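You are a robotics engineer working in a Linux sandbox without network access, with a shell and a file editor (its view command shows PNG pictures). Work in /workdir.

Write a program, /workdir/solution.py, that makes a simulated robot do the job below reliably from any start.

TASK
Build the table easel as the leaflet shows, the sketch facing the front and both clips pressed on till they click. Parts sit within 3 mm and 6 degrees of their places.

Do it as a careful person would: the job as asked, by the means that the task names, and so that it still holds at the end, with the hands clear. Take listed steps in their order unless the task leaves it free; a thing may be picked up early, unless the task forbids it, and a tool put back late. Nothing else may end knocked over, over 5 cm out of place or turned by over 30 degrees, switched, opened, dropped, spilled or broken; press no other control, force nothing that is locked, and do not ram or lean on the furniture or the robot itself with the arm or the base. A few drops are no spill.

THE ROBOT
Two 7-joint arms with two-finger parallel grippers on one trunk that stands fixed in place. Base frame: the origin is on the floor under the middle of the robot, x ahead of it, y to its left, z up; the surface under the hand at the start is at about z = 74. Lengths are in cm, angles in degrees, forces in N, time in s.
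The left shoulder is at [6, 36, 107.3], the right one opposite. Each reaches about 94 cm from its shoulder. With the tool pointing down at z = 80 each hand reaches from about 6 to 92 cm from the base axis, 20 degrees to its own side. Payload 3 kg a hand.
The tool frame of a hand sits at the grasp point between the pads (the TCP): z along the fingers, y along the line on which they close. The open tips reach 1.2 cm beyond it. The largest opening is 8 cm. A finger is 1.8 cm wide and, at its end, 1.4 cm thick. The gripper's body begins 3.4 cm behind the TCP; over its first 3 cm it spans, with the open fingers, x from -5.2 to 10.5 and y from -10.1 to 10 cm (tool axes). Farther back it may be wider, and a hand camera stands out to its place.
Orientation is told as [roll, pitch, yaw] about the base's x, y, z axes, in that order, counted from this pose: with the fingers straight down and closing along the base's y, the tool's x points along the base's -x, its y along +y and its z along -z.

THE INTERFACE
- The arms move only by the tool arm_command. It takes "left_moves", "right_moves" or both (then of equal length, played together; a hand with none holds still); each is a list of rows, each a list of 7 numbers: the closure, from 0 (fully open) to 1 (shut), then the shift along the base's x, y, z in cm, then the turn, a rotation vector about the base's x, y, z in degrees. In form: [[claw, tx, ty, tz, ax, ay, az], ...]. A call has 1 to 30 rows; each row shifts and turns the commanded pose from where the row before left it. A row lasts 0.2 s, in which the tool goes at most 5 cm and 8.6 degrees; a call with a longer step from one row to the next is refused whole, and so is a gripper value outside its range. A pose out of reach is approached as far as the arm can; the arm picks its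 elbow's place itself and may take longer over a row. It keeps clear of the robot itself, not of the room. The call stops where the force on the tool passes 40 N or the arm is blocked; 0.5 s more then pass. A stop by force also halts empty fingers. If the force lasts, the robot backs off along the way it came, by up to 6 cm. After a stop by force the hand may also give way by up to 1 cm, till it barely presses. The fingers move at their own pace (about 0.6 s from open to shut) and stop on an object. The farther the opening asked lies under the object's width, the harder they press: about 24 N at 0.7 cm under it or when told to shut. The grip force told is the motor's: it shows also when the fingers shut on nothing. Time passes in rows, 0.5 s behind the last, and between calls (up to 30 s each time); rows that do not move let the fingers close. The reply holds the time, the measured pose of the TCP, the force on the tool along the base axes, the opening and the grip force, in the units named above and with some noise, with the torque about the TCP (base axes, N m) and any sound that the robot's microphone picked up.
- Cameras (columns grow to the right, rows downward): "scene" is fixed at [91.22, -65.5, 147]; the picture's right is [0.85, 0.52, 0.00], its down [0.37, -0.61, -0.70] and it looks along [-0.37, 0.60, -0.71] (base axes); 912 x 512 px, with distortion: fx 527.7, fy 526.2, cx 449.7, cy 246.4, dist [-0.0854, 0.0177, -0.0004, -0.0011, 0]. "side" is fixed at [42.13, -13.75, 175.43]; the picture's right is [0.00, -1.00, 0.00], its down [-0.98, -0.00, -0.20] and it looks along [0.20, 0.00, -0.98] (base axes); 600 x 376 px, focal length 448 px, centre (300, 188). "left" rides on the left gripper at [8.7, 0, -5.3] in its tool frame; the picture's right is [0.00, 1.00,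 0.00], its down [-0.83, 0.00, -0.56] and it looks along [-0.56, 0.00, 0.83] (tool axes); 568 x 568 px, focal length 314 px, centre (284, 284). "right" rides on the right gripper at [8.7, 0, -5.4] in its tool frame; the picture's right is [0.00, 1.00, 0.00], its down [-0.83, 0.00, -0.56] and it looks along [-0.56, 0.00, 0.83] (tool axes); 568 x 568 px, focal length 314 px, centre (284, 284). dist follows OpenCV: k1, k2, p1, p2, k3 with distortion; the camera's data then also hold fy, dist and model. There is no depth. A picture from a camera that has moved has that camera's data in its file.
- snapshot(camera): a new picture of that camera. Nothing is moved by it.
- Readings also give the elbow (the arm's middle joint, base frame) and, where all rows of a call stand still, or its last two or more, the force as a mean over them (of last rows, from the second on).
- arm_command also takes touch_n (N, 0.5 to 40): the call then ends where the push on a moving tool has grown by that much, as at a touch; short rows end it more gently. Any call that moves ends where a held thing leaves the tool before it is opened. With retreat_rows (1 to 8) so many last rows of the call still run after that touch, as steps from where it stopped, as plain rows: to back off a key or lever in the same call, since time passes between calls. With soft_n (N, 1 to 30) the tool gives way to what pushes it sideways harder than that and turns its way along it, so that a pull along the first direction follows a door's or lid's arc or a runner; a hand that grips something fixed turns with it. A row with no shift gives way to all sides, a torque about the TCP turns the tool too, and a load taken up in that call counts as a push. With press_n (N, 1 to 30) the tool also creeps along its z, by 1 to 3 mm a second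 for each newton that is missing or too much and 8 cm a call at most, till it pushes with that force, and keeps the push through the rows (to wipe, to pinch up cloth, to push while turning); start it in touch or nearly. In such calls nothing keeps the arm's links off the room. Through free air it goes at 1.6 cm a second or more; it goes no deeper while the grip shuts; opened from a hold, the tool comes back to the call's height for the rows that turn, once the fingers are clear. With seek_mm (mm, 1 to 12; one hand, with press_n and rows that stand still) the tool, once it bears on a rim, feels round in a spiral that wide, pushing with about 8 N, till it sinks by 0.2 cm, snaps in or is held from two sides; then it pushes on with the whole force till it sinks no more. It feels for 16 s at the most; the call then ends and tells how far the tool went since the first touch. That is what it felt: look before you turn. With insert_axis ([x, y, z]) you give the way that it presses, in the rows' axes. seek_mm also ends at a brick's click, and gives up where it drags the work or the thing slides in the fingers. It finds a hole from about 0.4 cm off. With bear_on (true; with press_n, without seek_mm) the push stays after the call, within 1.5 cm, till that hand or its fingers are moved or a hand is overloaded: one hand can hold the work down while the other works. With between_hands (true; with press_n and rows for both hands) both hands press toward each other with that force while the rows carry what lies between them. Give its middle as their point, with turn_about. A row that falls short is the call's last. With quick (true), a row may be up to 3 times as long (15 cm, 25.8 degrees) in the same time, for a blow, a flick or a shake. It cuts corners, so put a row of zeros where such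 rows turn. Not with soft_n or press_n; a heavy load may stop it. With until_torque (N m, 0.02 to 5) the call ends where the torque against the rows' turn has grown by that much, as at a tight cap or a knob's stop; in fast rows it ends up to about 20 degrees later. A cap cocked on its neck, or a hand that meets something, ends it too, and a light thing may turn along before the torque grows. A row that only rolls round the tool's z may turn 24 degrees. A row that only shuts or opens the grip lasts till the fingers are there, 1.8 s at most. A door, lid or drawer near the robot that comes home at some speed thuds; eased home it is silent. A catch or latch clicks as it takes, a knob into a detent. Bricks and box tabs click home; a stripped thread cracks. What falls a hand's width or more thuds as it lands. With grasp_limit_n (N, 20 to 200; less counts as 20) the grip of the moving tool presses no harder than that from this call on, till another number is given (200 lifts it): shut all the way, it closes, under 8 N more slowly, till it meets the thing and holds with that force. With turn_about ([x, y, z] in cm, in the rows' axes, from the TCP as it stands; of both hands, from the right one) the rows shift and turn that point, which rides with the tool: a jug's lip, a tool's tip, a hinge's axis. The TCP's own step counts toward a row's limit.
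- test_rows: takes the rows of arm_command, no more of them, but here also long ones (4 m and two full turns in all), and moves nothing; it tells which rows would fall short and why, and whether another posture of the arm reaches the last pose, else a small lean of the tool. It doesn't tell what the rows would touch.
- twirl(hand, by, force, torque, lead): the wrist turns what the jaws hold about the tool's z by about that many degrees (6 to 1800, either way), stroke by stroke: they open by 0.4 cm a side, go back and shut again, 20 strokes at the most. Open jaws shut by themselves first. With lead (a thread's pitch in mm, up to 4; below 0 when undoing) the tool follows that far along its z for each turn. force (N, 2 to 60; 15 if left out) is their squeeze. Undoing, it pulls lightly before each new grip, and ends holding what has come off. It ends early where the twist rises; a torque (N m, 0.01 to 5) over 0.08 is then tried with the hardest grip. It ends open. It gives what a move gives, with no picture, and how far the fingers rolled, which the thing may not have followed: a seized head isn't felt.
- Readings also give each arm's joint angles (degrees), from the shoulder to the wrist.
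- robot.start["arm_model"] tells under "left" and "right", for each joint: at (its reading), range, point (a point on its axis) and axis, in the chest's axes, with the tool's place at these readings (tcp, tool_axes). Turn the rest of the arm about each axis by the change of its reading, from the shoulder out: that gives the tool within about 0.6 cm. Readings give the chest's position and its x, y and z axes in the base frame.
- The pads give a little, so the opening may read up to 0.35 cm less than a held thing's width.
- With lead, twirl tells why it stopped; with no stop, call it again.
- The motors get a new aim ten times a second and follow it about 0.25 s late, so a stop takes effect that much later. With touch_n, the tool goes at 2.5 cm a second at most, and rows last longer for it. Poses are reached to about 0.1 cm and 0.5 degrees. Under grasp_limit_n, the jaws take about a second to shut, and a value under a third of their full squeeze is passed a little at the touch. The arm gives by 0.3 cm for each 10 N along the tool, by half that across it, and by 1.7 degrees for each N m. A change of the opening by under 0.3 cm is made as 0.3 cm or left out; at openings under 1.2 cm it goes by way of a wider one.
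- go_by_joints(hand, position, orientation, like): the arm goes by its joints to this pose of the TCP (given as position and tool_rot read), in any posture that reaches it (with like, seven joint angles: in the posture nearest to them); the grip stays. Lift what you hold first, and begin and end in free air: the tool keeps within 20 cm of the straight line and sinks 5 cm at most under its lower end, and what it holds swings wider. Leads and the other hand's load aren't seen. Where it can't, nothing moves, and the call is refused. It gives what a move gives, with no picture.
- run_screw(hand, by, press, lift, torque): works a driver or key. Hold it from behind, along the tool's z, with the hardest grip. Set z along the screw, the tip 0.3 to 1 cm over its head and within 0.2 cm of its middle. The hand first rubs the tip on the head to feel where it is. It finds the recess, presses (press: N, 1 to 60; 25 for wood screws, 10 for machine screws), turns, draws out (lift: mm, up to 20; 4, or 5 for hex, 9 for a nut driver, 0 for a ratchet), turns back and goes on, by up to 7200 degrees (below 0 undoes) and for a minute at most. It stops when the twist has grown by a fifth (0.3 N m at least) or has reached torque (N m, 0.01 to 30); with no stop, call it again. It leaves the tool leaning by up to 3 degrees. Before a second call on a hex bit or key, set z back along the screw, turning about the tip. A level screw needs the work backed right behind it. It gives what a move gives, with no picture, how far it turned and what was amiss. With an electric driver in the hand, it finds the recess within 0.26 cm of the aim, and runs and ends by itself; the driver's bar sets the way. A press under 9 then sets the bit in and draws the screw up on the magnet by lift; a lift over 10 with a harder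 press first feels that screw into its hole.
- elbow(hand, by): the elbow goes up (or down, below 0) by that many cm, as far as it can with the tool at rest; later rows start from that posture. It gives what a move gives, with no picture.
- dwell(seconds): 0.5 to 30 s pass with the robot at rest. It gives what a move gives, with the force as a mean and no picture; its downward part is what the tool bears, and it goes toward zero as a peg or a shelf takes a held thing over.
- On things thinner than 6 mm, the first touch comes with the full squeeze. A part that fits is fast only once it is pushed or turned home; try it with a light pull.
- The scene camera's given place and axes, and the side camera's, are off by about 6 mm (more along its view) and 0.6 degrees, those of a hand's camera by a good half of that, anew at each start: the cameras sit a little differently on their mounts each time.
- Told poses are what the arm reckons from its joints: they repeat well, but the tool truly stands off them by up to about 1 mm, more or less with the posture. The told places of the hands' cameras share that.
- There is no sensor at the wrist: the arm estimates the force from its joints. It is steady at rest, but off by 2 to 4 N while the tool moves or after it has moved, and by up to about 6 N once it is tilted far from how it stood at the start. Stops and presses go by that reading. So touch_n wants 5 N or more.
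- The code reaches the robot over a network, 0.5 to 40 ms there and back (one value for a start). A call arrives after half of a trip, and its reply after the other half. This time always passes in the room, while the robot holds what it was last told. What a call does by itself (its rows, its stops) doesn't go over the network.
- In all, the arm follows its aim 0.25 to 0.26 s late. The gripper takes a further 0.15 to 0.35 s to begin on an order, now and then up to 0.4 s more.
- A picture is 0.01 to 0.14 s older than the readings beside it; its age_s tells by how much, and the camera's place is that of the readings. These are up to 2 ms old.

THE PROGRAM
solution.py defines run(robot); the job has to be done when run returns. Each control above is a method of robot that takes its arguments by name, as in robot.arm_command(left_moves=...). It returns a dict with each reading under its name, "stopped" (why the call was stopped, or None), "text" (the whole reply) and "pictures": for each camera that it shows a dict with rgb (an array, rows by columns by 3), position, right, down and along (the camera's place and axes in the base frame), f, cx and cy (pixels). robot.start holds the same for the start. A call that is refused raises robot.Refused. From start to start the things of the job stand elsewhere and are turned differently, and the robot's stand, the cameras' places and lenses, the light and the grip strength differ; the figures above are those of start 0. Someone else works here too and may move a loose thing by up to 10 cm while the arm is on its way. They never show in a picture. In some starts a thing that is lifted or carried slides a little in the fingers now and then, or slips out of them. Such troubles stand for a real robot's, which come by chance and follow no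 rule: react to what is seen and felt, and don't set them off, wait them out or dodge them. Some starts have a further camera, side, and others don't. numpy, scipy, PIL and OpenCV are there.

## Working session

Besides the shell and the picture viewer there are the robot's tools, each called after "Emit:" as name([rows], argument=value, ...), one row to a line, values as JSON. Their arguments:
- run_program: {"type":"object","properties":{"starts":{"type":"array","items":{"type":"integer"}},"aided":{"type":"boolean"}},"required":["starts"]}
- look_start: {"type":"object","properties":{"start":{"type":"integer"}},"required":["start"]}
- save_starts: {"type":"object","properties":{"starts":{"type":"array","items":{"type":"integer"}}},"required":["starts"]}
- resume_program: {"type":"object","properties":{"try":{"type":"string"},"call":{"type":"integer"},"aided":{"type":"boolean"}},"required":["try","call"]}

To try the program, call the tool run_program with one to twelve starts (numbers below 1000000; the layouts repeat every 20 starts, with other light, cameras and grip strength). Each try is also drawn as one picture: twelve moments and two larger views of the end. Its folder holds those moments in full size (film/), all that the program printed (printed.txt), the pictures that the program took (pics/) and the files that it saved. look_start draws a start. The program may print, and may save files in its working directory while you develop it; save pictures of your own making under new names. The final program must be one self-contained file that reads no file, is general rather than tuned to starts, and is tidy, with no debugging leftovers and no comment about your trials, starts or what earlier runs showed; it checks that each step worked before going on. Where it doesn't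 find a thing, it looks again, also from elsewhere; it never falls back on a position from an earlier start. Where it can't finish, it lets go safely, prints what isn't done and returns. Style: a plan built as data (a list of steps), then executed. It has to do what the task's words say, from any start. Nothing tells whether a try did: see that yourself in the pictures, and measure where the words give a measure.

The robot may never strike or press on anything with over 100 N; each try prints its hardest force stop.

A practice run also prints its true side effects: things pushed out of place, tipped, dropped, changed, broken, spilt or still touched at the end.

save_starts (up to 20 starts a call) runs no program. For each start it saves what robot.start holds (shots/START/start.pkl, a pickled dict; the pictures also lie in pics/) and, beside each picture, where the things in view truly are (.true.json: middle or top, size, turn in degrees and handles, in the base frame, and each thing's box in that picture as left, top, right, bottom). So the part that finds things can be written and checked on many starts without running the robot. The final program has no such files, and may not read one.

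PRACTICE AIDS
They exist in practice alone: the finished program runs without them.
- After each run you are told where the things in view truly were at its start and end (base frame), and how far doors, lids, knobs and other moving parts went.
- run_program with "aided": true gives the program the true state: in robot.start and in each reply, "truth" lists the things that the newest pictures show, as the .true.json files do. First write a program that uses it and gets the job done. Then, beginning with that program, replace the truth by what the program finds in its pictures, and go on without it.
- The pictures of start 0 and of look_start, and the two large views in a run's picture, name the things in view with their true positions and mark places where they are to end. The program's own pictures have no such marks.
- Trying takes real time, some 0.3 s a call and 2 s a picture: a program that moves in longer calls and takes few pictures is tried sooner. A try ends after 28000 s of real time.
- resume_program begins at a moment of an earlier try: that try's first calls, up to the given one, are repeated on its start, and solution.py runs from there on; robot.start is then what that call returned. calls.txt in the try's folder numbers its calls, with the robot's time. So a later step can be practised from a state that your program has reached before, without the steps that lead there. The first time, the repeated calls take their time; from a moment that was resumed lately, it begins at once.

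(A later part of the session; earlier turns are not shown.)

```bash
cd /workdir; mkdir -p tmp; cat > tmp/overview.py <<'E'
import pickle,json,glob,numpy as np,cv2
for s in range(20):
    d=pickle.load(open(f'shots/{s}/start.pkl','rb'))
    print('== start',s, list(d['pictures']), d['left_position'],d['right_position'],d['left_tool_rot'],d['right_tool_rot'],d['chest position'], 'scene',d['pictures']['scene']['position'], d['pictures']['scene']['rgb'].shape, d['pictures']['left']['rgb'].shape, d['pictures']['left']['f'])
    t=json.load(open(f'shots/{s}/pics/000_scene.true.json'))
    for th in t['things']:
        if 'moves' in th: continue
        print('   ',th['name'],th['centre'],th.get('size'),th.get('yaw'),th.get('tilt'))
E
python3 tmp/overview.py
```

```text
== start 0 ['scene', 'right', 'left', 'side'] [55.51, 18.83, 100.71] [46.75, -29.37, 102.75] [0.0, 0.0, 0.1] [0.0, 0.1, 0.1] [-0.01, 0.01, 107.3] scene [ 91.22 -65.5  147.  ] (512, 912, 3) (568, 568, 3) 314.4
    easel base [58.1, -7.2, 75.0] [24.0, 15.0, 2.0] -90.0 0
    easel side [69.9, 24.7, 82.1] [0.9, 12.0, 15.0] -85.0 0
    easel side [70.6, 16.7, 82.1] [0.9, 12.0, 15.0] -85.0 0
    cross rail [46.0, 14.6, 75.4] [16.0, 0.9, 2.8] -108.0 0
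    cross rail [65.1, 7.4, 75.4] [16.0, 0.9, 2.8] 6.0 0
    pencil ledge [46.8, -13.2, 75.1] [19.0, 2.9, 2.3] 94.0 0
    drawing board [72.6, -37.2, 82.2] [19.0, 0.6, 15.5] -98.0 0
    stump cup [53.0, -28.1, 77.0] [3.6, 3.6, 6.0] 114.0 0
    board clip [66.1, -32.3, 77.9] [3.0, 1.3, 2.6] -98.0 0
    board clip [64.9, -40.2, 77.9] [3.0, 1.3, 2.6] -98.0 0
    slotted rack [65.3, 20.2, 74.9] [17.0, 25.0, 1.8] -85.0 0
    board holder [68.7, -36.7, 76.0] [20.0, 12.0, 4.0] -98.0 0
    eraser pack [72.0, -52.0, 74.9] [5.6, 4.0, 1.8] -83.0 0
== start 1 ['scene', 'right', 'left', 'side'] [61.95, 29.18, 99.82] [61.71, -20.54, 101.43] [0.0, -0.1, 0.0] [0.0, 0.0, -0.1] [-0.01, 0.01, 107.3] scene [ 21.57  65.62 136.42] (512, 912, 3) (568, 568, 3) 314.4
    easel base [56.3, 0.6, 75.0] [24.0, 15.0, 2.0] -90.0 0
    easel side [57.5, 28.5, 82.1] [0.9, 12.0, 15.0] -90.0 0
    easel side [57.5, 20.5, 82.1] [0.9, 12.0, 15.0] -90.0 0
    cross rail [37.1, 21.6, 75.4] [16.0, 0.9, 2.8] 85.0 0
    cross rail [69.5, 25.5, 75.4] [16.0, 0.9, 2.8] -86.0 0
    pencil ledge [39.9, -0.1, 75.1] [19.0, 2.9, 2.3] 124.0 0
    drawing board [67.6, -26.3, 82.2] [19.0, 0.6, 15.5] -83.0 0
    stump cup [48.7, -21.3, 77.0] [3.6, 3.6, 6.0] -60.0 0
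    board clip [60.0, -23.2, 77.9] [3.0, 1.3, 2.6] -83.0 0
    board clip [60.9, -31.1, 77.9] [3.0, 1.3, 2.6] -83.0 0
    slotted rack [52.5, 24.5, 74.9] [17.0, 25.0, 1.8] -90.0 0
    board holder [63.6, -26.8, 76.0] [20.0, 12.0, 4.0] -83.0 0
    easel leaflet [83.1, 1.1, 87.3] [42.0, 19.3, 26.5] -93.0 0
    eraser pack [62.0, -47.0, 74.9] [5.6, 4.0, 1.8] -83.0 0
== start 2 ['scene', 'right', 'left', 'side'] [62.18, 28.99, 101.36] [51.66, -18.06, 102.54] [0.0, 0.0, 0.0] [0.0, 0.0, -0.1] [0.01, -0.01, 107.3] scene [ 16.54  58.07 139.06] (512, 912, 3) (568, 568, 3) 314.4
    easel base [67.9, 4.7, 75.0] [24.0, 15.0, 2.0] -92.0 0
    easel side [60.1, 34.2, 82.1] [0.9, 12.0, 15.0] -94.0 0
    easel side [59.6, 26.2, 82.1] [0.9, 12.0, 15.0] -94.0 0
    cross rail [43.4, 9.0, 75.4] [16.0, 0.9, 2.8] -47.0 0
    cross rail [54.1, 2.9, 75.4] [16.0, 0.9, 2.8] -94.0 0
    pencil ledge [45.7, -24.9, 75.1] [19.0, 2.9, 2.3] -33.0 0
    drawing board [67.4, -23.0, 82.2] [19.0, 0.6, 15.5] -89.0 0
    stump cup [86.6, -20.9, 77.0] [3.6, 3.6, 6.0] -7.0 0
    board clip [60.2, -19.1, 77.9] [3.0, 1.3, 2.6] -89.0 0
    board clip [60.3, -27.1, 77.9] [3.0, 1.3, 2.6] -89.0 0
    slotted rack [54.9, 30.5, 74.9] [17.0, 25.0, 1.8] -94.0 0
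    board holder [63.4, -23.0, 76.0] [20.0, 12.0, 4.0] -89.0 0
    easel leaflet [90.6, 13.5, 87.3] [42.0, 19.3, 26.5] -94.0 0
    eraser pack [67.0, -42.0, 74.9] [5.6, 4.0, 1.8] -83.0 0
== start 3 ['scene', 'right', 'left', 'side'] [57.4, 26.6, 104.01] [59.64, -22.69, 100.05] [0.0, 0.0, 0.0] [0.0, 0.0, 0.1] [0.0, 0.0, 107.31] scene [ 93.   -61.42 146.35] (512, 912, 3) (568, 568, 3) 314.4
    easel base [65.5, 0.0, 75.0] [24.0, 15.0, 2.0] -90.0 0
    easel side [74.5, 26.9, 82.1] [0.9, 12.0, 15.0] -98.0 0
    easel side [73.4, 19.0, 82.1] [0.9, 12.0, 15.0] -98.0 0
    cross rail [50.6, 16.2, 74.4] [16.0, 0.9, 2.8] -91.0 90
    cross rail [54.3, 20.9, 74.4] [16.0, 0.9, 2.8] 87.0 90
    pencil ledge [61.3, -27.6, 75.1] [19.0, 2.9, 2.3] 91.0 0
    drawing board [81.4, -29.4, 82.2] [19.0, 0.6, 15.5] -93.0 0
    stump cup [85.9, 1.8, 77.0] [3.6, 3.6, 6.0] 13.0 0
    board clip [74.4, -25.1, 77.9] [3.0, 1.3, 2.6] -93.0 0
    board clip [74.0, -33.1, 77.9] [3.0, 1.3, 2.6] -93.0 0
    board holder [77.4, -29.2, 76.0] [20.0, 12.0, 4.0] -93.0 0
    slotted rack [69.0, 23.6, 74.9] [17.0, 25.0, 1.8] -98.0 0
    eraser pack [77.0, -47.0, 74.9] [5.6, 4.0, 1.8] -83.0 0
== start 4 ['scene', 'right', 'left', 'side'] [53.39, 32.55, 98.13] [65.21, -20.43, 98.89] [0.0, 0.1, 0.2] [0.0, 0.1, 0.0] [-0.02, -0.0, 107.29] scene [ 79.79  75.48 190.31] (512, 912, 3) (568, 568, 3) 314.4
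    easel base [52.0, 10.3, 75.0] [24.0, 15.0, 2.0] 2.0 0
    easel side [60.2, 36.0, 82.1] [0.9, 12.0, 15.0] -83.0 0
    easel side [61.2, 28.1, 82.1] [0.9, 12.0, 15.0] -83.0 0
    cross rail [39.4, 27.8, 75.4] [16.0, 0.9, 2.8] 84.0 0
    cross rail [45.9, 30.2, 76.2] [16.0, 0.9, 2.8] -83.0 0
    pencil ledge [43.0, -3.6, 75.1] [19.0, 2.9, 2.3] 9.0 0
    drawing board [61.2, -21.7, 82.2] [19.0, 0.6, 15.5] -98.0 0
    stump cup [69.1, 7.4, 77.0] [3.6, 3.6, 6.0] -131.0 0
    board clip [54.7, -16.7, 77.9] [3.0, 1.3, 2.6] -98.0 0
    board clip [53.5, -24.7, 77.9] [3.0, 1.3, 2.6] -98.0 0
    slotted rack [55.8, 31.4, 74.9] [17.0, 25.0, 1.8] -83.0 0
    board holder [57.2, -21.2, 76.0] [20.0, 12.0, 4.0] -98.0 0
    eraser pack [62.0, -37.0, 74.9] [5.6, 4.0, 1.8] -83.0 0
    easel leaflet [86.0, 21.0, 87.3] [42.0, 19.3, 26.5] -95.0 0
== start 5 ['scene', 'right', 'left', 'side'] [55.13, 28.81, 109.04] [64.69, -25.22, 102.15] [0.0, -0.1, 0.0] [0.0, 0.0, 0.0] [-0.01, -0.0, 107.29] scene [ -3.03  99.   156.15] (512, 912, 3) (568, 568, 3) 314.4
    easel base [43.6, 7.3, 75.0] [24.0, 15.0, 2.0] -90.0 0
    easel side [52.5, 33.5, 82.1] [0.9, 12.0, 15.0] -90.0 0
    easel side [52.5, 25.5, 82.1] [0.9, 12.0, 15.0] -90.0 0
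    cross rail [61.1, 12.1, 75.4] [16.0, 0.9, 2.8] -118.0 0
    cross rail [28.6, 28.9, 75.4] [16.0, 0.9, 2.8] 82.0 0
    pencil ledge [31.5, 8.0, 75.1] [19.0, 2.9, 2.3] -90.0 0
    drawing board [50.1, -22.1, 82.2] [19.0, 0.6, 15.5] -115.0 0
    stump cup [30.8, -14.5, 77.0] [3.6, 3.6, 6.0] -38.0 0
    board clip [45.3, -15.4, 77.9] [3.0, 1.3, 2.6] -115.0 0
    board clip [41.9, -22.7, 77.9] [3.0, 1.3, 2.6] -115.0 0
    eraser pack [57.0, -42.0, 74.9] [5.6, 4.0, 1.8] -83.0 0
    board holder [46.5, -20.4, 76.0] [20.0, 12.0, 4.0] -115.0 0
    slotted rack [47.5, 29.5, 74.9] [17.0, 25.0, 1.8] -90.0 0
    easel leaflet [76.9, 7.9, 87.3] [42.0, 19.3, 26.5] -90.0 0
== start 6 ['scene', 'right', 'left', 'side'] [47.1, 35.2, 103.1] [61.32, -12.75, 107.54] [-0.1, -0.1, -0.1] [0.0, 0.0, 0.0] [0.0, -0.0, 107.3] scene [ 90.05 -16.9  164.38] (512, 912, 3) (568, 568, 3) 314.4
    easel base [54.5, 10.6, 75.0] [24.0, 15.0, 2.0] -83.0 0
    easel side [59.1, 37.6, 82.1] [0.9, 12.0, 15.0] -90.0 0
    easel side [59.1, 29.6, 82.1] [0.9, 12.0, 15.0] -90.0 0
    cross rail [49.1, 33.7, 76.2] [16.0, 0.9, 2.8] -90.0 0
    cross rail [37.1, 32.5, 75.4] [16.0, 0.9, 2.8] -87.0 0
    pencil ledge [40.2, 1.3, 75.1] [19.0, 2.9, 2.3] -100.0 0
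    drawing board [71.3, -15.9, 82.2] [19.0, 0.6, 15.5] -102.0 0
    stump cup [67.7, 15.0, 77.0] [3.6, 3.6, 6.0] 48.0 0
    board clip [65.0, -10.6, 77.9] [3.0, 1.3, 2.6] -102.0 0
    board clip [63.4, -18.4, 77.9] [3.0, 1.3, 2.6] -102.0 0
    slotted rack [54.1, 33.6, 74.9] [17.0, 25.0, 1.8] -90.0 0
    board holder [67.4, -15.1, 76.0] [20.0, 12.0, 4.0] -102.0 0
    eraser pack [67.0, -37.0, 74.9] [5.6, 4.0, 1.8] -83.0 0
== start 7 ['scene', 'right', 'left', 'side'] [53.0, 24.5, 99.94] [51.02, -19.91, 106.13] [0.1, -0.1, -0.1] [0.0, 0.0, 0.0] [0.01, -0.01, 107.3] scene [  3.97 120.26 203.06] (512, 912, 3) (568, 568, 3) 314.4
    easel base [49.0, 7.0, 75.0] [24.0, 15.0, 2.0] -15.0 0
    easel side [49.7, 34.5, 82.1] [0.9, 12.0, 15.0] -91.0 0
    easel side [49.5, 26.5, 82.1] [0.9, 12.0, 15.0] -91.0 0
    cross rail [39.6, 30.8, 76.2] [16.0, 0.9, 2.8] -91.0 0
    cross rail [27.6, 25.1, 75.4] [16.0, 0.9, 2.8] -86.0 0
    pencil ledge [29.3, 5.0, 75.1] [19.0, 2.9, 2.3] -91.0 0
    drawing board [57.4, -15.2, 82.2] [19.0, 0.6, 15.5] -62.0 0
    stump cup [29.2, -12.8, 77.0] [3.6, 3.6, 6.0] 65.0 0
    board clip [49.2, -15.1, 77.9] [3.0, 1.3, 2.6] -62.0 0
    board clip [53.0, -22.2, 77.9] [3.0, 1.3, 2.6] -62.0 0
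    slotted rack [44.6, 30.7, 74.9] [17.0, 25.0, 1.8] -91.0 0
    board holder [53.9, -17.1, 76.0] [20.0, 12.0, 4.0] -62.0 0
    easel leaflet [76.7, 3.6, 87.3] [42.0, 19.3, 26.5] -87.0 0
    eraser pack [57.0, -42.0, 74.9] [5.6, 4.0, 1.8] -83.0 0
== start 8 ['scene', 'right', 'left', 'side'] [53.8, 31.04, 103.36] [56.94, -18.37, 99.23] [0.0, 0.0, -0.1] [0.0, 0.0, 0.0] [-0.01, -0.02, 107.3] scene [ 93.    90.47 225.13] (512, 912, 3) (568, 568, 3) 314.4
    easel base [65.8, 4.3, 75.0] [24.0, 15.0, 2.0] 45.0 0
    easel side [76.4, 34.7, 82.1] [0.9, 12.0, 15.0] -90.0 0
    easel side [76.5, 26.7, 82.1] [0.9, 12.0, 15.0] -90.0 0
    cross rail [53.7, 33.0, 75.4] [16.0, 0.9, 2.8] -66.0 0
    cross rail [61.4, 30.6, 76.2] [16.0, 0.9, 2.8] -90.0 0
    pencil ledge [47.5, -9.4, 75.1] [19.0, 2.9, 2.3] -87.0 0
    drawing board [81.4, -21.1, 82.2] [19.0, 0.6, 15.5] -80.0 0
    stump cup [63.3, -33.1, 77.0] [3.6, 3.6, 6.0] 39.0 0
    board clip [73.6, -18.4, 77.9] [3.0, 1.3, 2.6] -80.0 0
    board clip [74.9, -26.3, 77.9] [3.0, 1.3, 2.6] -80.0 0
    board holder [77.4, -21.8, 76.0] [20.0, 12.0, 4.0] -80.0 0
    slotted rack [71.4, 30.7, 74.9] [17.0, 25.0, 1.8] -90.0 0
    eraser pack [77.0, -42.0, 74.9] [5.6, 4.0, 1.8] -83.0 0
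== start 9 ['scene', 'right', 'left', 'side'] [54.0, 10.5, 102.19] [61.54, -30.45, 101.15] [0.0, 0.1, 0.1] [0.0, 0.0, 0.0] [0.01, 0.0, 107.32] scene [ 17.87  60.4  136.28] (512, 912, 3) (568, 568, 3) 314.4
    easel base [53.2, -5.1, 75.0] [24.0, 15.0, 2.0] -39.0 0
    easel side [58.1, 22.9, 82.1] [0.9, 12.0, 15.0] -93.0 0
    easel side [57.7, 15.0, 82.1] [0.9, 12.0, 15.0] -93.0 0
    cross rail [71.5, 10.4, 75.4] [16.0, 0.9, 2.8] -105.0 0
    cross rail [42.9, 19.6, 76.2] [16.0, 0.9, 2.8] -93.0 0
    pencil ledge [34.1, 3.0, 75.1] [19.0, 2.9, 2.3] -79.0 0
    drawing board [63.6, -35.1, 82.2] [19.0, 0.6, 15.5] -124.0 0
    stump cup [34.4, -11.6, 77.0] [3.6, 3.6, 6.0] -107.0 0
    board clip [59.8, -27.8, 77.9] [3.0, 1.3, 2.6] -124.0 0
    board clip [55.4, -34.4, 77.9] [3.0, 1.3, 2.6] -124.0 0
    board holder [60.2, -32.9, 76.0] [20.0, 12.0, 4.0] -124.0 0
    slotted rack [52.9, 19.2, 74.9] [17.0, 25.0, 1.8] -93.0 0
    eraser pack [62.0, -52.0, 74.9] [5.6, 4.0, 1.8] -83.0 0
    easel leaflet [86.5, 2.0, 87.3] [42.0, 19.3, 26.5] -93.0 0
== start 10 ['scene', 'right', 'left', 'side'] [47.36, 24.68, 98.97] [40.7, -5.57, 105.07] [0.0, 0.0, 0.0] [0.0, 0.0, 0.0] [0.0, -0.0, 107.29] scene [ 61.19 -88.97 158.91] (512, 912, 3) (568, 568, 3) 314.4
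    easel base [49.1, 10.0, 75.0] [24.0, 15.0, 2.0] 114.0 0
    easel side [54.2, 38.7, 82.1] [0.9, 12.0, 15.0] -90.0 0
    easel side [54.3, 30.7, 82.1] [0.9, 12.0, 15.0] -90.0 0
    cross rail [29.2, 22.0, 75.4] [16.0, 0.9, 2.8] 71.0 0
    cross rail [39.3, 34.5, 76.2] [16.0, 0.9, 2.8] -90.0 0
    pencil ledge [32.5, 2.5, 75.1] [19.0, 2.9, 2.3] -92.0 0
    drawing board [47.7, -19.5, 82.2] [19.0, 0.6, 15.5] -91.0 0
    stump cup [33.4, -11.1, 77.0] [3.6, 3.6, 6.0] 67.0 0
    board clip [40.6, -15.3, 77.9] [3.0, 1.3, 2.6] -91.0 0
    board clip [40.4, -23.3, 77.9] [3.0, 1.3, 2.6] -91.0 0
    slotted rack [49.3, 34.6, 74.9] [17.0, 25.0, 1.8] -90.0 0
    board holder [43.7, -19.4, 76.0] [20.0, 12.0, 4.0] -91.0 0
    easel leaflet [75.4, -1.9, 87.3] [42.0, 19.3, 26.5] -83.0 0
== start 11 ['scene', 'right', 'left', 'side'] [58.73, 26.12, 101.5] [60.4, -22.38, 102.36] [0.0, 0.0, 0.0] [0.0, 0.0, 0.0] [0.01, -0.0, 107.3] scene [ 91.76  48.32 157.51] (512, 912, 3) (568, 568, 3) 314.4
    easel base [55.3, -4.0, 75.0] [24.0, 15.0, 2.0] -99.0 0
    easel side [72.5, 33.5, 82.1] [0.9, 12.0, 15.0] -90.0 0
    easel side [72.5, 25.5, 82.1] [0.9, 12.0, 15.0] -90.0 0
    cross rail [49.8, 22.1, 75.4] [16.0, 0.9, 2.8] 94.0 0
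    cross rail [57.5, 29.5, 76.2] [16.0, 0.9, 2.8] -90.0 0
    pencil ledge [81.2, 7.0, 75.1] [19.0, 2.9, 2.3] -53.0 0
    drawing board [78.5, -13.7, 82.2] [19.0, 0.6, 15.5] -78.0 0
    stump cup [56.5, -27.8, 77.0] [3.6, 3.6, 6.0] -168.0 0
    board clip [70.6, -11.3, 77.9] [3.0, 1.3, 2.6] -78.0 0
    board clip [72.3, -19.2, 77.9] [3.0, 1.3, 2.6] -78.0 0
    slotted rack [67.5, 29.5, 74.9] [17.0, 25.0, 1.8] -90.0 0
    board holder [74.6, -14.6, 76.0] [20.0, 12.0, 4.0] -78.0 0
    eraser pack [77.0, -42.0, 74.9] [5.6, 4.0, 1.8] -83.0 0
== start 12 ['scene', 'right', 'left', 'side'] [62.11, 31.45, 101.59] [60.57, -21.98, 106.59] [0.0, -0.1, 0.0] [0.0, 0.0, 0.0] [0.01, 0.0, 107.32] scene [ 12.59  69.98 140.36] (512, 912, 3) (568, 568, 3) 314.4
    easel base [54.6, 3.5, 75.0] [24.0, 15.0, 2.0] -92.0 0
    easel side [66.7, 35.0, 82.1] [0.9, 12.0, 15.0] -87.0 0
    easel side [67.0, 27.0, 82.1] [0.9, 12.0, 15.0] -87.0 0
    cross rail [56.9, 30.6, 76.2] [16.0, 0.9, 2.8] -87.0 0
    cross rail [40.8, 10.6, 75.4] [16.0, 0.9, 2.8] -111.0 0
    pencil ledge [47.0, -16.2, 75.1] [19.0, 2.9, 2.3] -27.0 0
    drawing board [71.2, -25.5, 82.2] [19.0, 0.6, 15.5] -110.0 0
    stump cup [72.4, 5.6, 77.0] [3.6, 3.6, 6.0] -140.0 0
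    board clip [65.8, -19.3, 77.9] [3.0, 1.3, 2.6] -110.0 0
    board clip [63.1, -26.8, 77.9] [3.0, 1.3, 2.6] -110.0 0
    slotted rack [61.9, 30.8, 74.9] [17.0, 25.0, 1.8] -87.0 0
    board holder [67.5, -24.1, 76.0] [20.0, 12.0, 4.0] -110.0 0
    eraser pack [67.0, -42.0, 74.9] [5.6, 4.0, 1.8] -83.0 0
    easel leaflet [88.8, -2.9, 87.3] [42.0, 19.3, 26.5] -89.0 0
== start 13 ['scene', 'right', 'left', 'side'] [59.27, 13.79, 107.12] [45.7, -33.5, 106.64] [0.0, -0.1, 0.1] [-0.1, 0.0, 0.0] [0.01, 0.01, 107.3] scene [ 80.99 -89.03 178.68] (512, 912, 3) (568, 568, 3) 314.4
    easel base [52.0, -8.5, 75.0] [24.0, 15.0, 2.0] 78.0 0
    easel side [59.1, 19.8, 82.1] [0.9, 12.0, 15.0] -88.0 0
    easel side [59.4, 11.8, 82.1] [0.9, 12.0, 15.0] -88.0 0
    cross rail [49.3, 15.5, 76.2] [16.0, 0.9, 2.8] -88.0 0
    cross rail [35.7, 16.6, 75.4] [16.0, 0.9, 2.8] 114.0 0
    pencil ledge [36.7, -17.5, 75.1] [19.0, 2.9, 2.3] -95.0 0
    drawing board [59.6, -35.2, 82.2] [19.0, 0.6, 15.5] -57.0 0
    stump cup [40.5, -41.2, 77.0] [3.6, 3.6, 6.0] 50.0 0
    board clip [51.4, -35.8, 77.9] [3.0, 1.3, 2.6] -57.0 0
    board clip [55.8, -42.5, 77.9] [3.0, 1.3, 2.6] -57.0 0
    slotted rack [54.3, 15.7, 74.9] [17.0, 25.0, 1.8] -88.0 0
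    board holder [56.3, -37.4, 76.0] [20.0, 12.0, 4.0] -57.0 0
    eraser pack [62.0, -57.0, 74.9] [5.6, 4.0, 1.8] -83.0 0
    easel leaflet [80.9, -20.0, 87.3] [42.0, 19.3, 26.5] -98.0 0
== start 14 ['scene', 'right', 'left', 'side'] [51.49, 20.06, 104.22] [54.62, -34.86, 105.28] [0.0, 0.1, -0.1] [0.0, 0.0, 0.1] [0.01, -0.01, 107.31] scene [  9.16 -59.69 144.91] (512, 912, 3) (568, 568, 3) 314.4
    easel base [54.8, -4.8, 75.0] [24.0, 15.0, 2.0] 26.0 0
    easel side [55.9, 24.0, 82.1] [0.9, 12.0, 15.0] -88.0 0
    easel side [56.1, 16.0, 82.1] [0.9, 12.0, 15.0] -88.0 0
    cross rail [46.0, 19.7, 76.2] [16.0, 0.9, 2.8] -88.0 0
    cross rail [41.0, 19.6, 76.2] [16.0, 0.9, 2.8] -88.0 0
    pencil ledge [35.4, -4.0, 75.1] [19.0, 2.9, 2.3] -98.0 0
    drawing board [58.5, -31.2, 82.2] [19.0, 0.6, 15.5] -89.0 0
    stump cup [37.2, -34.7, 77.0] [3.6, 3.6, 6.0] -8.0 0
    board clip [51.2, -27.2, 77.9] [3.0, 1.3, 2.6] -89.0 0
    board clip [51.3, -35.2, 77.9] [3.0, 1.3, 2.6] -89.0 0
    slotted rack [51.0, 19.9, 74.9] [17.0, 25.0, 1.8] -88.0 0
    board holder [54.5, -31.2, 76.0] [20.0, 12.0, 4.0] -89.0 0
    eraser pack [62.0, -52.0, 74.9] [5.6, 4.0, 1.8] -83.0 0
== start 15 ['scene', 'right', 'left', 'side'] [61.88, 29.54, 99.78] [55.91, -20.57, 107.05] [0.0, -0.1, 0.0] [0.0, 0.0, 0.0] [0.01, -0.0, 107.31] scene [  0.96 -57.85 133.23] (512, 912, 3) (568, 568, 3) 314.4
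    easel base [61.8, 3.4, 75.0] [24.0, 15.0, 2.0] 96.0 0
    easel side [68.9, 30.2, 82.1] [0.9, 12.0, 15.0] -90.0 0
    easel side [69.0, 22.2, 82.1] [0.9, 12.0, 15.0] -90.0 0
    cross rail [44.7, 27.1, 75.4] [16.0, 0.9, 2.8] 54.0 0
    cross rail [45.6, 7.6, 75.4] [16.0, 0.9, 2.8] 61.0 0
    pencil ledge [48.9, -19.6, 75.1] [19.0, 2.9, 2.3] -167.0 0
    drawing board [71.6, -29.1, 82.2] [19.0, 0.6, 15.5] -85.0 0
    stump cup [79.0, -14.8, 77.0] [3.6, 3.6, 6.0] 41.0 0
    board clip [64.1, -25.7, 77.9] [3.0, 1.3, 2.6] -85.0 0
    board clip [64.8, -33.7, 77.9] [3.0, 1.3, 2.6] -85.0 0
    slotted rack [63.9, 26.2, 74.9] [17.0, 25.0, 1.8] -90.0 0
    board holder [67.6, -29.4, 76.0] [20.0, 12.0, 4.0] -85.0 0
    easel leaflet [94.0, 3.5, 87.3] [42.0, 19.3, 26.5] -88.0 0
    eraser pack [72.0, -47.0, 74.9] [5.6, 4.0, 1.8] -83.0 0
== start 16 ['scene', 'right', 'left', 'side'] [46.64, 25.65, 108.51] [59.6, -21.63, 102.17] [0.0, 0.0, 0.0] [0.0, 0.0, 0.1] [0.01, 0.01, 107.3] scene [-16.68  93.99 159.49] (512, 912, 3) (568, 568, 3) 314.4
    easel base [56.5, 10.1, 75.0] [24.0, 15.0, 2.0] -50.0 0
    easel side [57.5, 38.5, 82.1] [0.9, 12.0, 15.0] -90.0 0
    easel side [57.5, 30.5, 82.1] [0.9, 12.0, 15.0] -90.0 0
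    cross rail [59.7, 43.8, 75.4] [16.0, 0.9, 2.8] -178.0 0
    cross rail [35.8, 32.1, 75.4] [16.0, 0.9, 2.8] 76.0 0
    pencil ledge [34.9, 9.9, 75.1] [19.0, 2.9, 2.3] -82.0 0
    drawing board [65.5, -19.1, 82.2] [19.0, 0.6, 15.5] -89.0 0
    stump cup [49.9, -9.0, 77.0] [3.6, 3.6, 6.0] -46.0 0
    board clip [58.2, -15.2, 77.9] [3.0, 1.3, 2.6] -89.0 0
    board clip [58.4, -23.2, 77.9] [3.0, 1.3, 2.6] -89.0 0
    board holder [61.5, -19.2, 76.0] [20.0, 12.0, 4.0] -89.0 0
    eraser pack [62.0, -37.0, 74.9] [5.6, 4.0, 1.8] -83.0 0
    slotted rack [52.5, 34.5, 74.9] [17.0, 25.0, 1.8] -90.0 0
== start 17 ['scene', 'right', 'left', 'side'] [62.22, 20.49, 101.53] [63.16, -20.59, 106.07] [0.0, 0.0, 0.1] [0.0, 0.0, 0.0] [0.01, -0.01, 107.32] scene [ 86.35 -66.28 139.36] (512, 912, 3) (568, 568, 3) 314.4
    easel base [63.1, 0.3, 75.0] [24.0, 15.0, 2.0] -87.0 0
    easel side [68.9, 29.2, 82.1] [0.9, 12.0, 15.0] -89.0 0
    easel side [69.1, 21.2, 82.1] [0.9, 12.0, 15.0] -89.0 0
    cross rail [45.7, 22.6, 75.4] [16.0, 0.9, 2.8] -99.0 0
    cross rail [54.0, 24.8, 76.2] [16.0, 0.9, 2.8] -89.0 0
    pencil ledge [41.5, -1.2, 75.1] [19.0, 2.9, 2.3] 96.0 0
    drawing board [66.2, -26.7, 82.2] [19.0, 0.6, 15.5] -86.0 0
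    stump cup [48.6, -0.9, 77.0] [3.6, 3.6, 6.0] -173.0 0
    board clip [58.7, -23.2, 77.9] [3.0, 1.3, 2.6] -86.0 0
    board clip [59.3, -31.2, 77.9] [3.0, 1.3, 2.6] -86.0 0
    slotted rack [64.0, 25.0, 74.9] [17.0, 25.0, 1.8] -89.0 0
    board holder [62.2, -26.9, 76.0] [20.0, 12.0, 4.0] -86.0 0
    easel leaflet [89.9, 13.3, 87.3] [42.0, 19.3, 26.5] -89.0 0
    eraser pack [72.0, -47.0, 74.9] [5.6, 4.0, 1.8] -83.0 0
== start 18 ['scene', 'right', 'left', 'side'] [57.45, 29.31, 107.86] [52.09, -19.52, 108.71] [-0.2, 0.0, 0.4] [0.1, -0.1, 0.0] [0.01, -0.02, 107.29] scene [  6.54 -91.17 155.98] (512, 912, 3) (568, 568, 3) 314.4
    easel base [59.2, 1.6, 75.0] [24.0, 15.0, 2.0] -177.0 0
    easel side [65.9, 28.3, 82.1] [0.9, 12.0, 15.0] -84.0 0
    easel side [66.7, 20.3, 82.1] [0.9, 12.0, 15.0] -84.0 0
    cross rail [56.4, 23.2, 76.2] [16.0, 0.9, 2.8] -84.0 0
    cross rail [42.0, 22.1, 75.4] [16.0, 0.9, 2.8] 113.0 0
    pencil ledge [40.7, -2.0, 75.1] [19.0, 2.9, 2.3] -100.0 0
    drawing board [69.2, -20.0, 82.2] [19.0, 0.6, 15.5] -93.0 0
    stump cup [40.1, -29.5, 77.0] [3.6, 3.6, 6.0] -37.0 0
    board clip [62.3, -15.6, 77.9] [3.0, 1.3, 2.6] -93.0 0
    board clip [61.8, -23.6, 77.9] [3.0, 1.3, 2.6] -93.0 0
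    slotted rack [61.3, 23.8, 74.9] [17.0, 25.0, 1.8] -84.0 0
    board holder [65.2, -19.7, 76.0] [20.0, 12.0, 4.0] -93.0 0
== start 19 ['scene', 'right', 'left', 'side'] [52.18, 12.9, 109.2] [47.79, -23.17, 99.81] [0.0, -0.1, -0.1] [0.0, 0.0, 0.0] [0.01, -0.0, 107.28] scene [ 23.26  64.95 144.19] (512, 912, 3) (568, 568, 3) 314.4
    easel base [46.7, -0.7, 75.0] [24.0, 15.0, 2.0] -91.0 0
    easel side [54.7, 27.2, 82.1] [0.9, 12.0, 15.0] -91.0 0
    easel side [54.5, 19.2, 82.1] [0.9, 12.0, 15.0] -91.0 0
    cross rail [44.6, 23.3, 76.2] [16.0, 0.9, 2.8] -91.0 0
    cross rail [33.2, 8.9, 75.4] [16.0, 0.9, 2.8] -74.0 0
    pencil ledge [36.0, -17.6, 75.1] [19.0, 2.9, 2.3] -9.0 0
    drawing board [60.1, -31.1, 82.2] [19.0, 0.6, 15.5] -107.0 0
    stump cup [29.5, -5.3, 77.0] [3.6, 3.6, 6.0] -163.0 0
    board clip [54.4, -25.1, 77.9] [3.0, 1.3, 2.6] -107.0 0
    board clip [52.0, -32.8, 77.9] [3.0, 1.3, 2.6] -107.0 0
    board holder [56.3, -29.9, 76.0] [20.0, 12.0, 4.0] -107.0 0
    eraser pack [57.0, -47.0, 74.9] [5.6, 4.0, 1.8] -83.0 0
    slotted rack [49.6, 23.2, 74.9] [17.0, 25.0, 1.8] -91.0 0
    easel leaflet [78.5, 2.8, 87.3] [42.0, 19.3, 26.5] -87.0 0
```

```bash
cd /workdir; cat > tmp/mont.py <<'E'
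import cv2,numpy as np
for k in range(4):
    ims=[cv2.imread(f'shots/{s}/pics/000_side.png') for s in range(5*k,5*k+5)]
    print([i.shape for i in ims])
ims=[cv2.imread(f'shots/{s}/pics/000_side.png') for s in range(20)]
for k in range(2):
    sub=[]
    for s in range(10*k,10*k+10):
        im=cv2.resize(ims[s],(600,376)); cv2.putText(im,str(s),(5,25),0,1,(0,255,255),2); sub.append(im)
    sub+= [np.zeros_like(sub[0])]*2
    cv2.imwrite(f'tmp/side{k}.png',np.vstack([np.hstack(sub[i*3:i*3+3]) for i in range(4)]))
E
python3 tmp/mont.py
```

```text
[(376, 600, 3), (376, 600, 3), (376, 600, 3), (376, 600, 3), (376, 600, 3)]
[(376, 600, 3), (376, 600, 3), (376, 600, 3), (376, 600, 3), (376, 600, 3)]
[(376, 600, 3), (376, 600, 3), (376, 600, 3), (376, 600, 3), (376, 600, 3)]
[(376, 600, 3), (376, 600, 3), (376, 600, 3), (376, 600, 3), (376, 600, 3)]
```

View /workdir/tmp/side0.png

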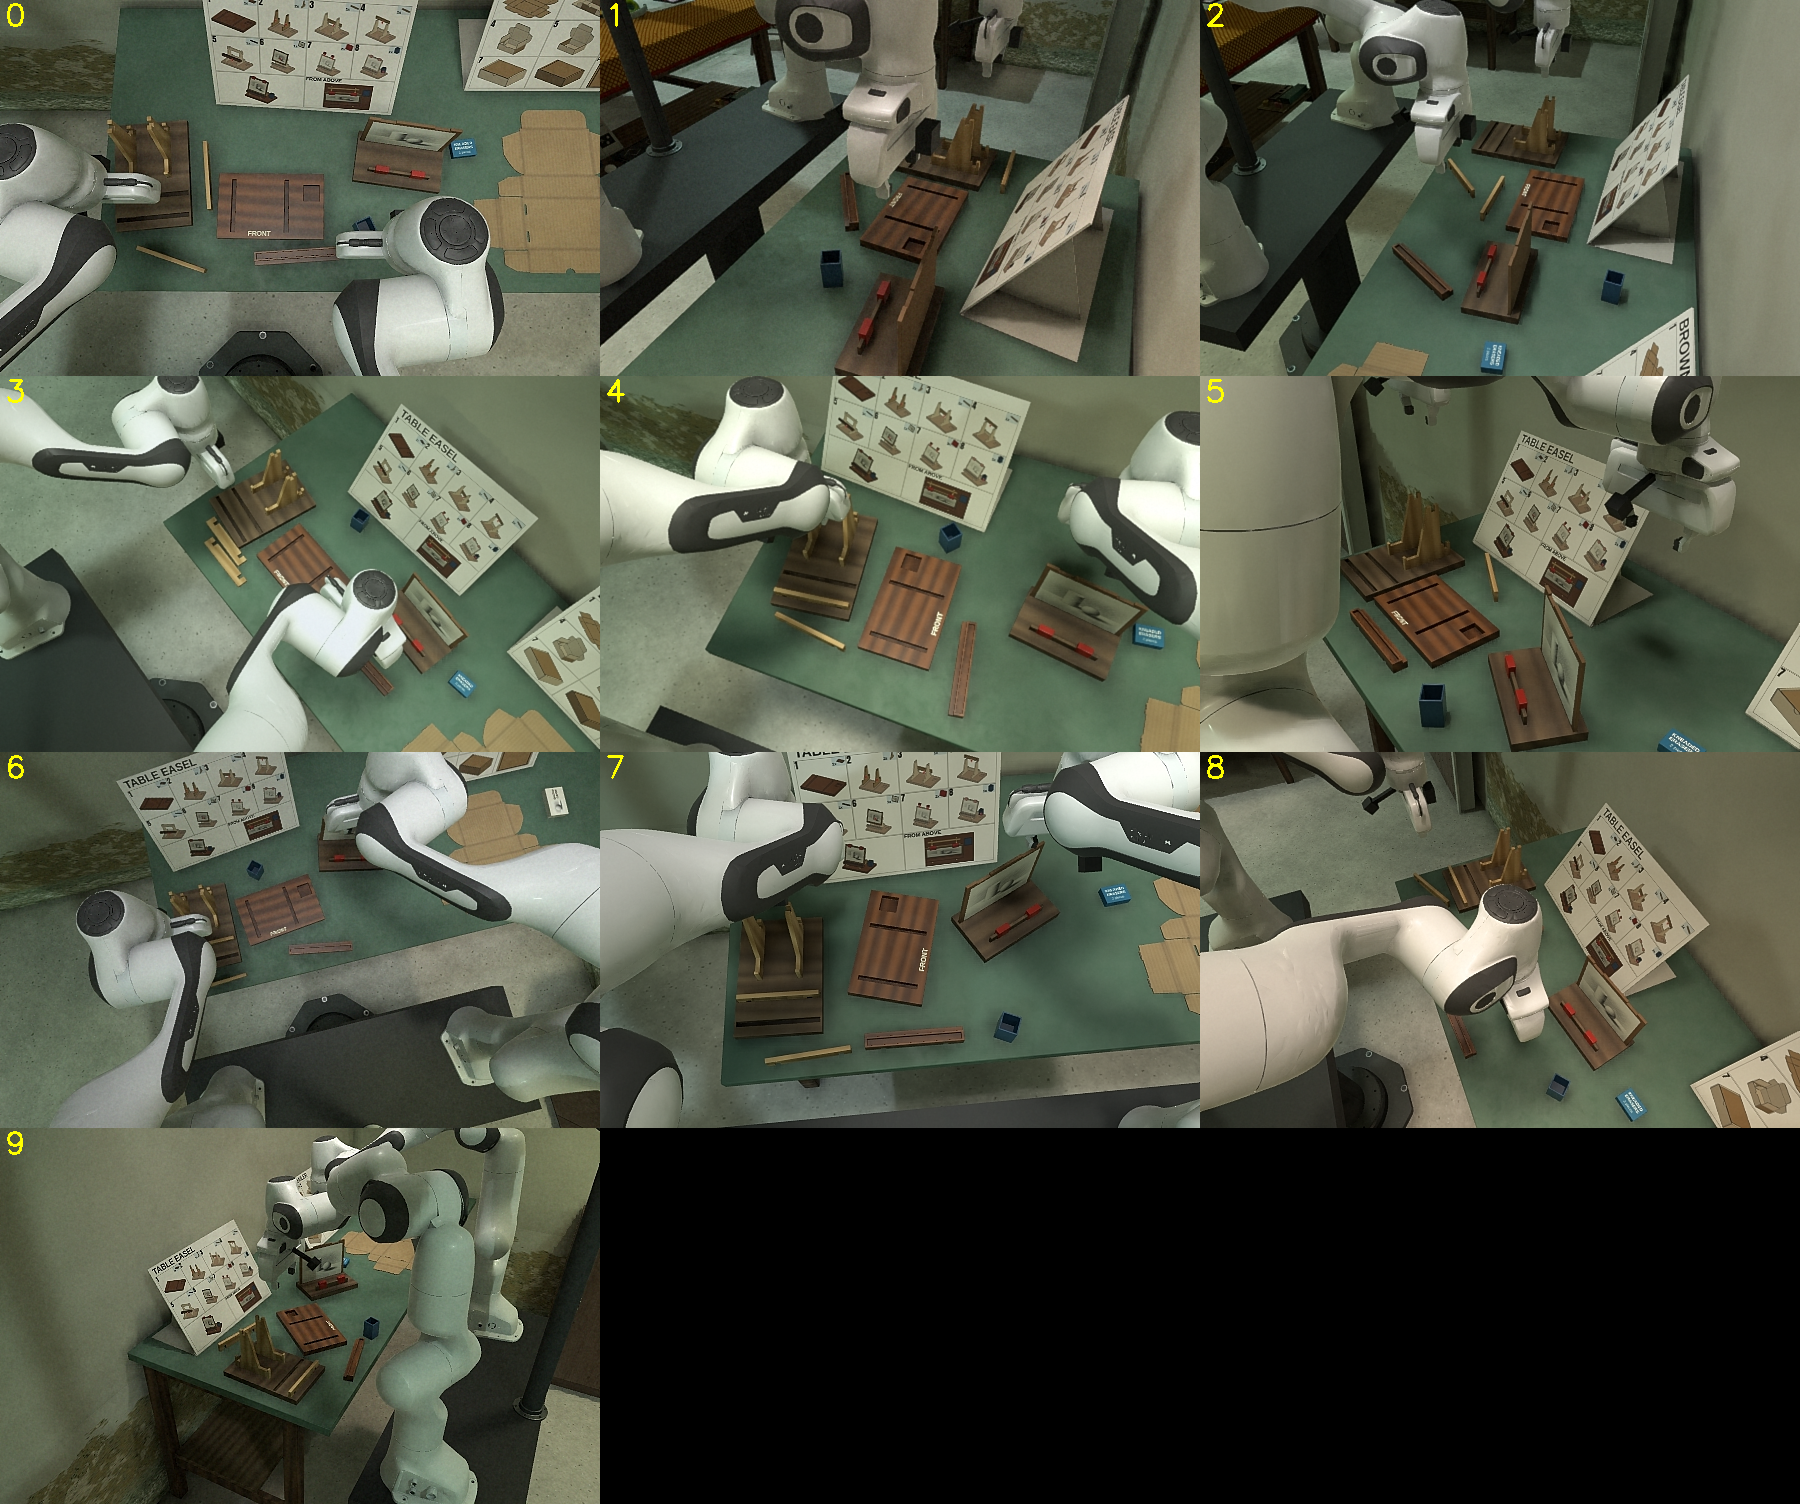

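View /workdir/tmp/side1.png

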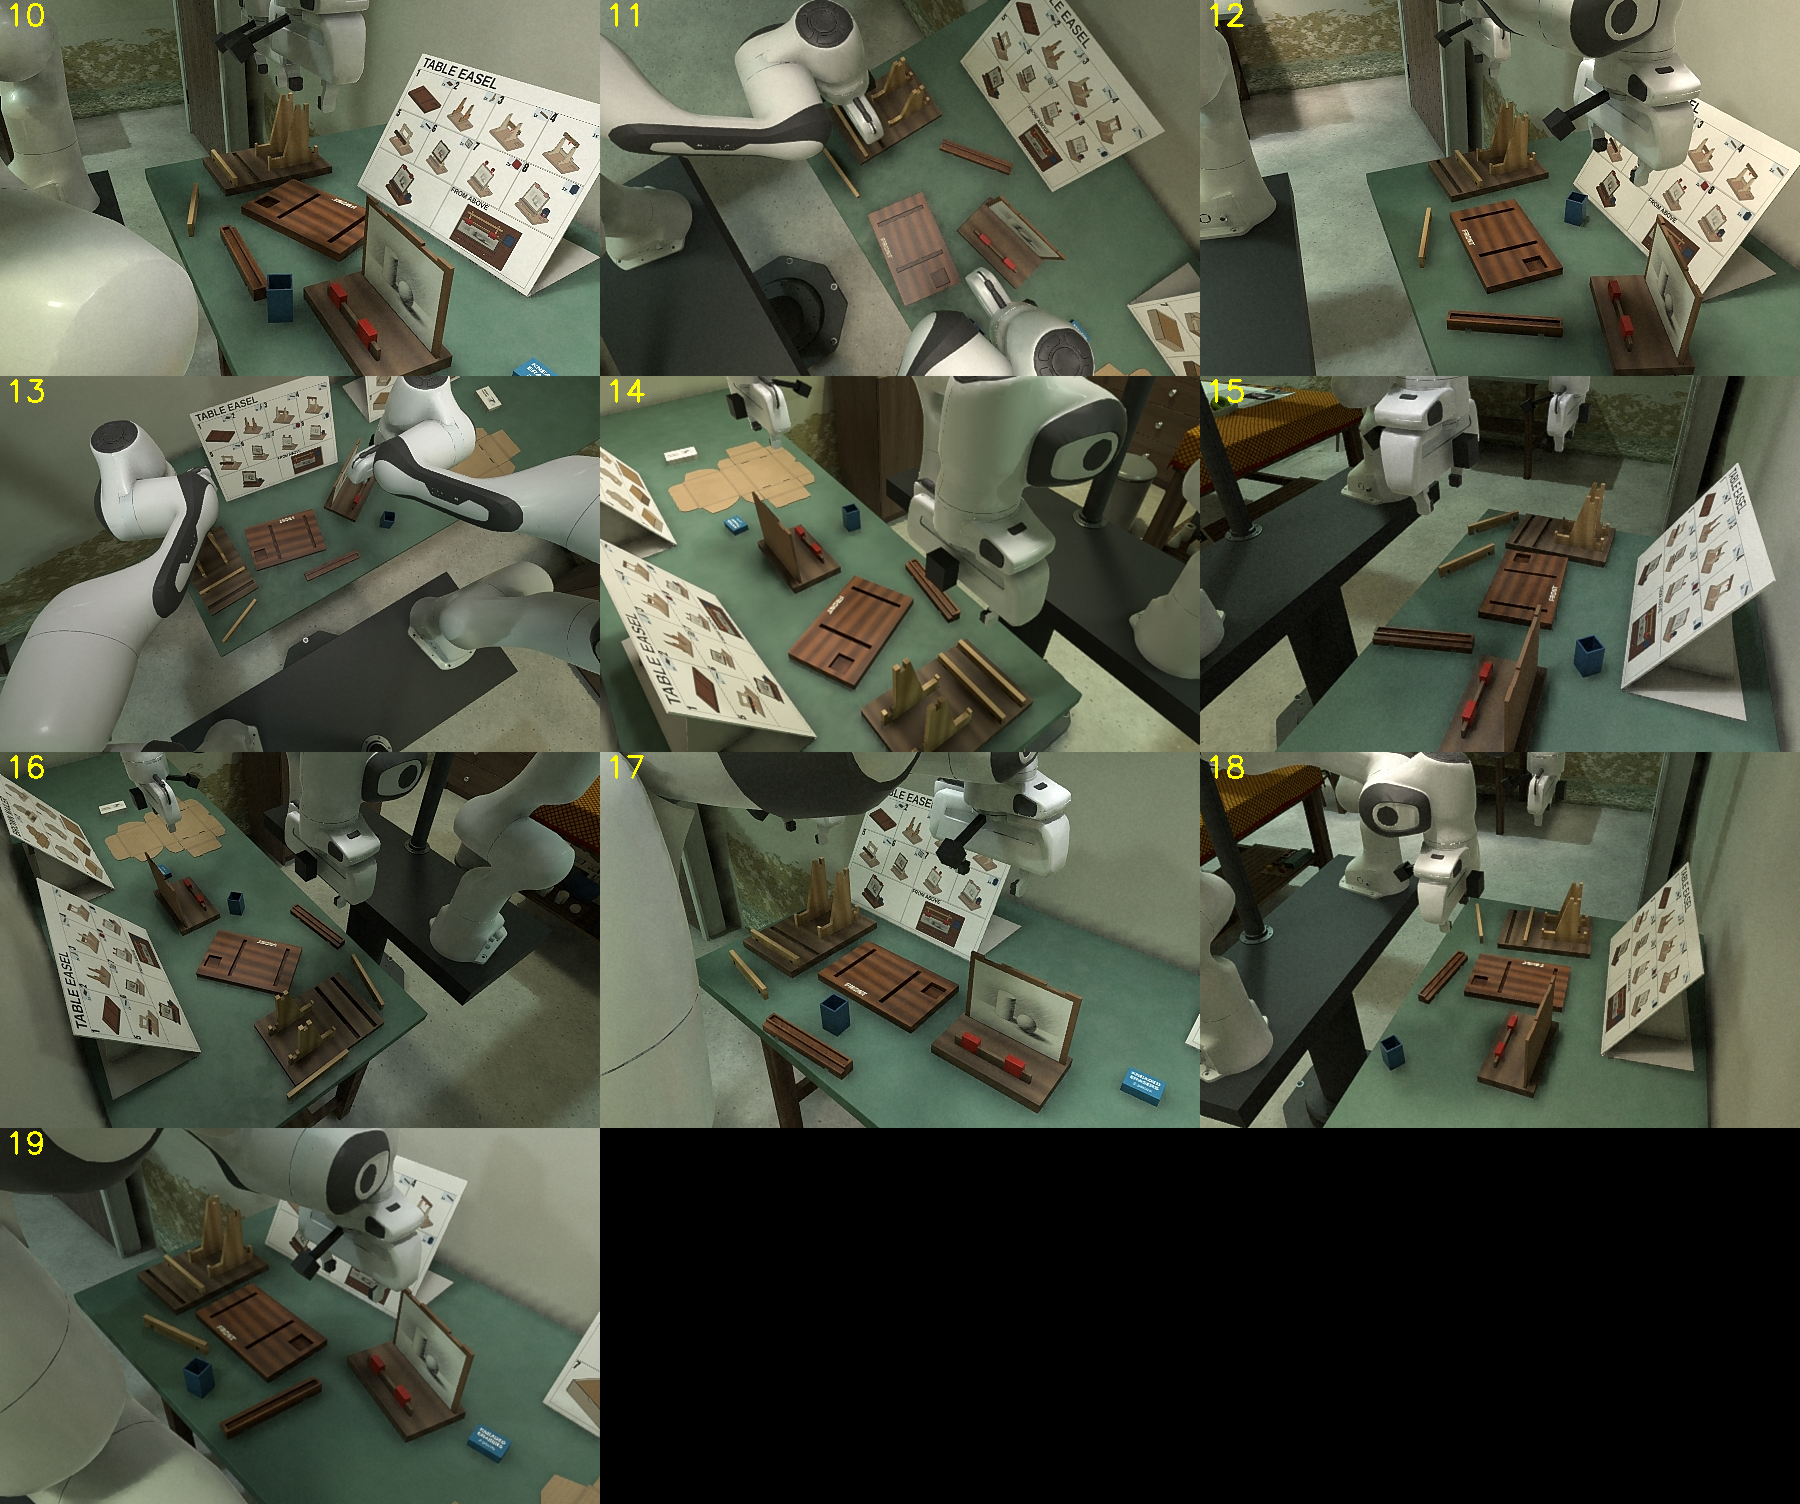

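```bash
cd /workdir; cat > solution.py <<'E'
import numpy as np, os, sys, pickle, time
from scipy.spatial.transform import Rotation as Rot
R0=np.diag([-1.,1,-1])
def R_of(rpy): return Rot.from_euler('xyz',rpy,degrees=True).as_matrix()@R0
class Arm:
    def __init__(s,robot,name):
        s.r=robot; s.n=name; s.p=np.array(robot.start[name+'_position']); s.R=R_of(robot.start[name+'_tool_rot']); s.c=0.
    def go(s,p,R,**k):
        p=np.array(p,float); d=p-s.p; w=Rot.from_matrix(R@s.R.T).as_rotvec(degrees=True)
        n=int(max(1,np.ceil(np.linalg.norm(d)/4.5),np.ceil(np.linalg.norm(w)/8)))
        rows=[[s.c,*(d/n),*(w/n)]]*n
        rows=[[float(x) for x in r] for r in rows]
        t=time.time()
        o=s.r.arm_command(**{s.n+'_moves':rows},**k)
        print('go',s.n,p.round(2),o[s.n+'_position'],o[s.n+'_tool_rot'],o['stopped'],list(o['pictures']),round(time.time()-t,2))
        s.p=p;s.R=R
        return o
def run(robot):
    print(os.getcwd(),os.listdir('.'),sys.version, os.path.exists('/workdir/shots'), os.cpu_count())
    print([m for m in dir(robot) if not m.startswith('_')])
    print(robot.start['truth'])
    L=Arm(robot,'left');Rr=Arm(robot,'right')
    cam=np.array([8.7,0,-5.35])
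    def look(a,c,R):
        o=a.go(np.array(c)-R@cam,R)
        t=time.time()
        o=robot.snapshot(camera=a.n)
        print('snap',time.time()-t, list(o.keys()))
        return o
    R=R_of([0,-24,-3])
    al=R@np.array([-.56,0,.83])
    Rr.go([50,-35,110],R0)
    for y,(x,z) in [(12,(85,93)),(0,(85,93)),(-10,(85,93)),(-10,(80.5,85.5)),(0,(80.5,85.5)),(12,(80.5,85.5))]:
        o=look(L,np.array([x,y,z])-al*17+[0,0,1],R)
    print(o['text'])
    L.go([50,30,112],R0)
E
```

```text
(no output)
```

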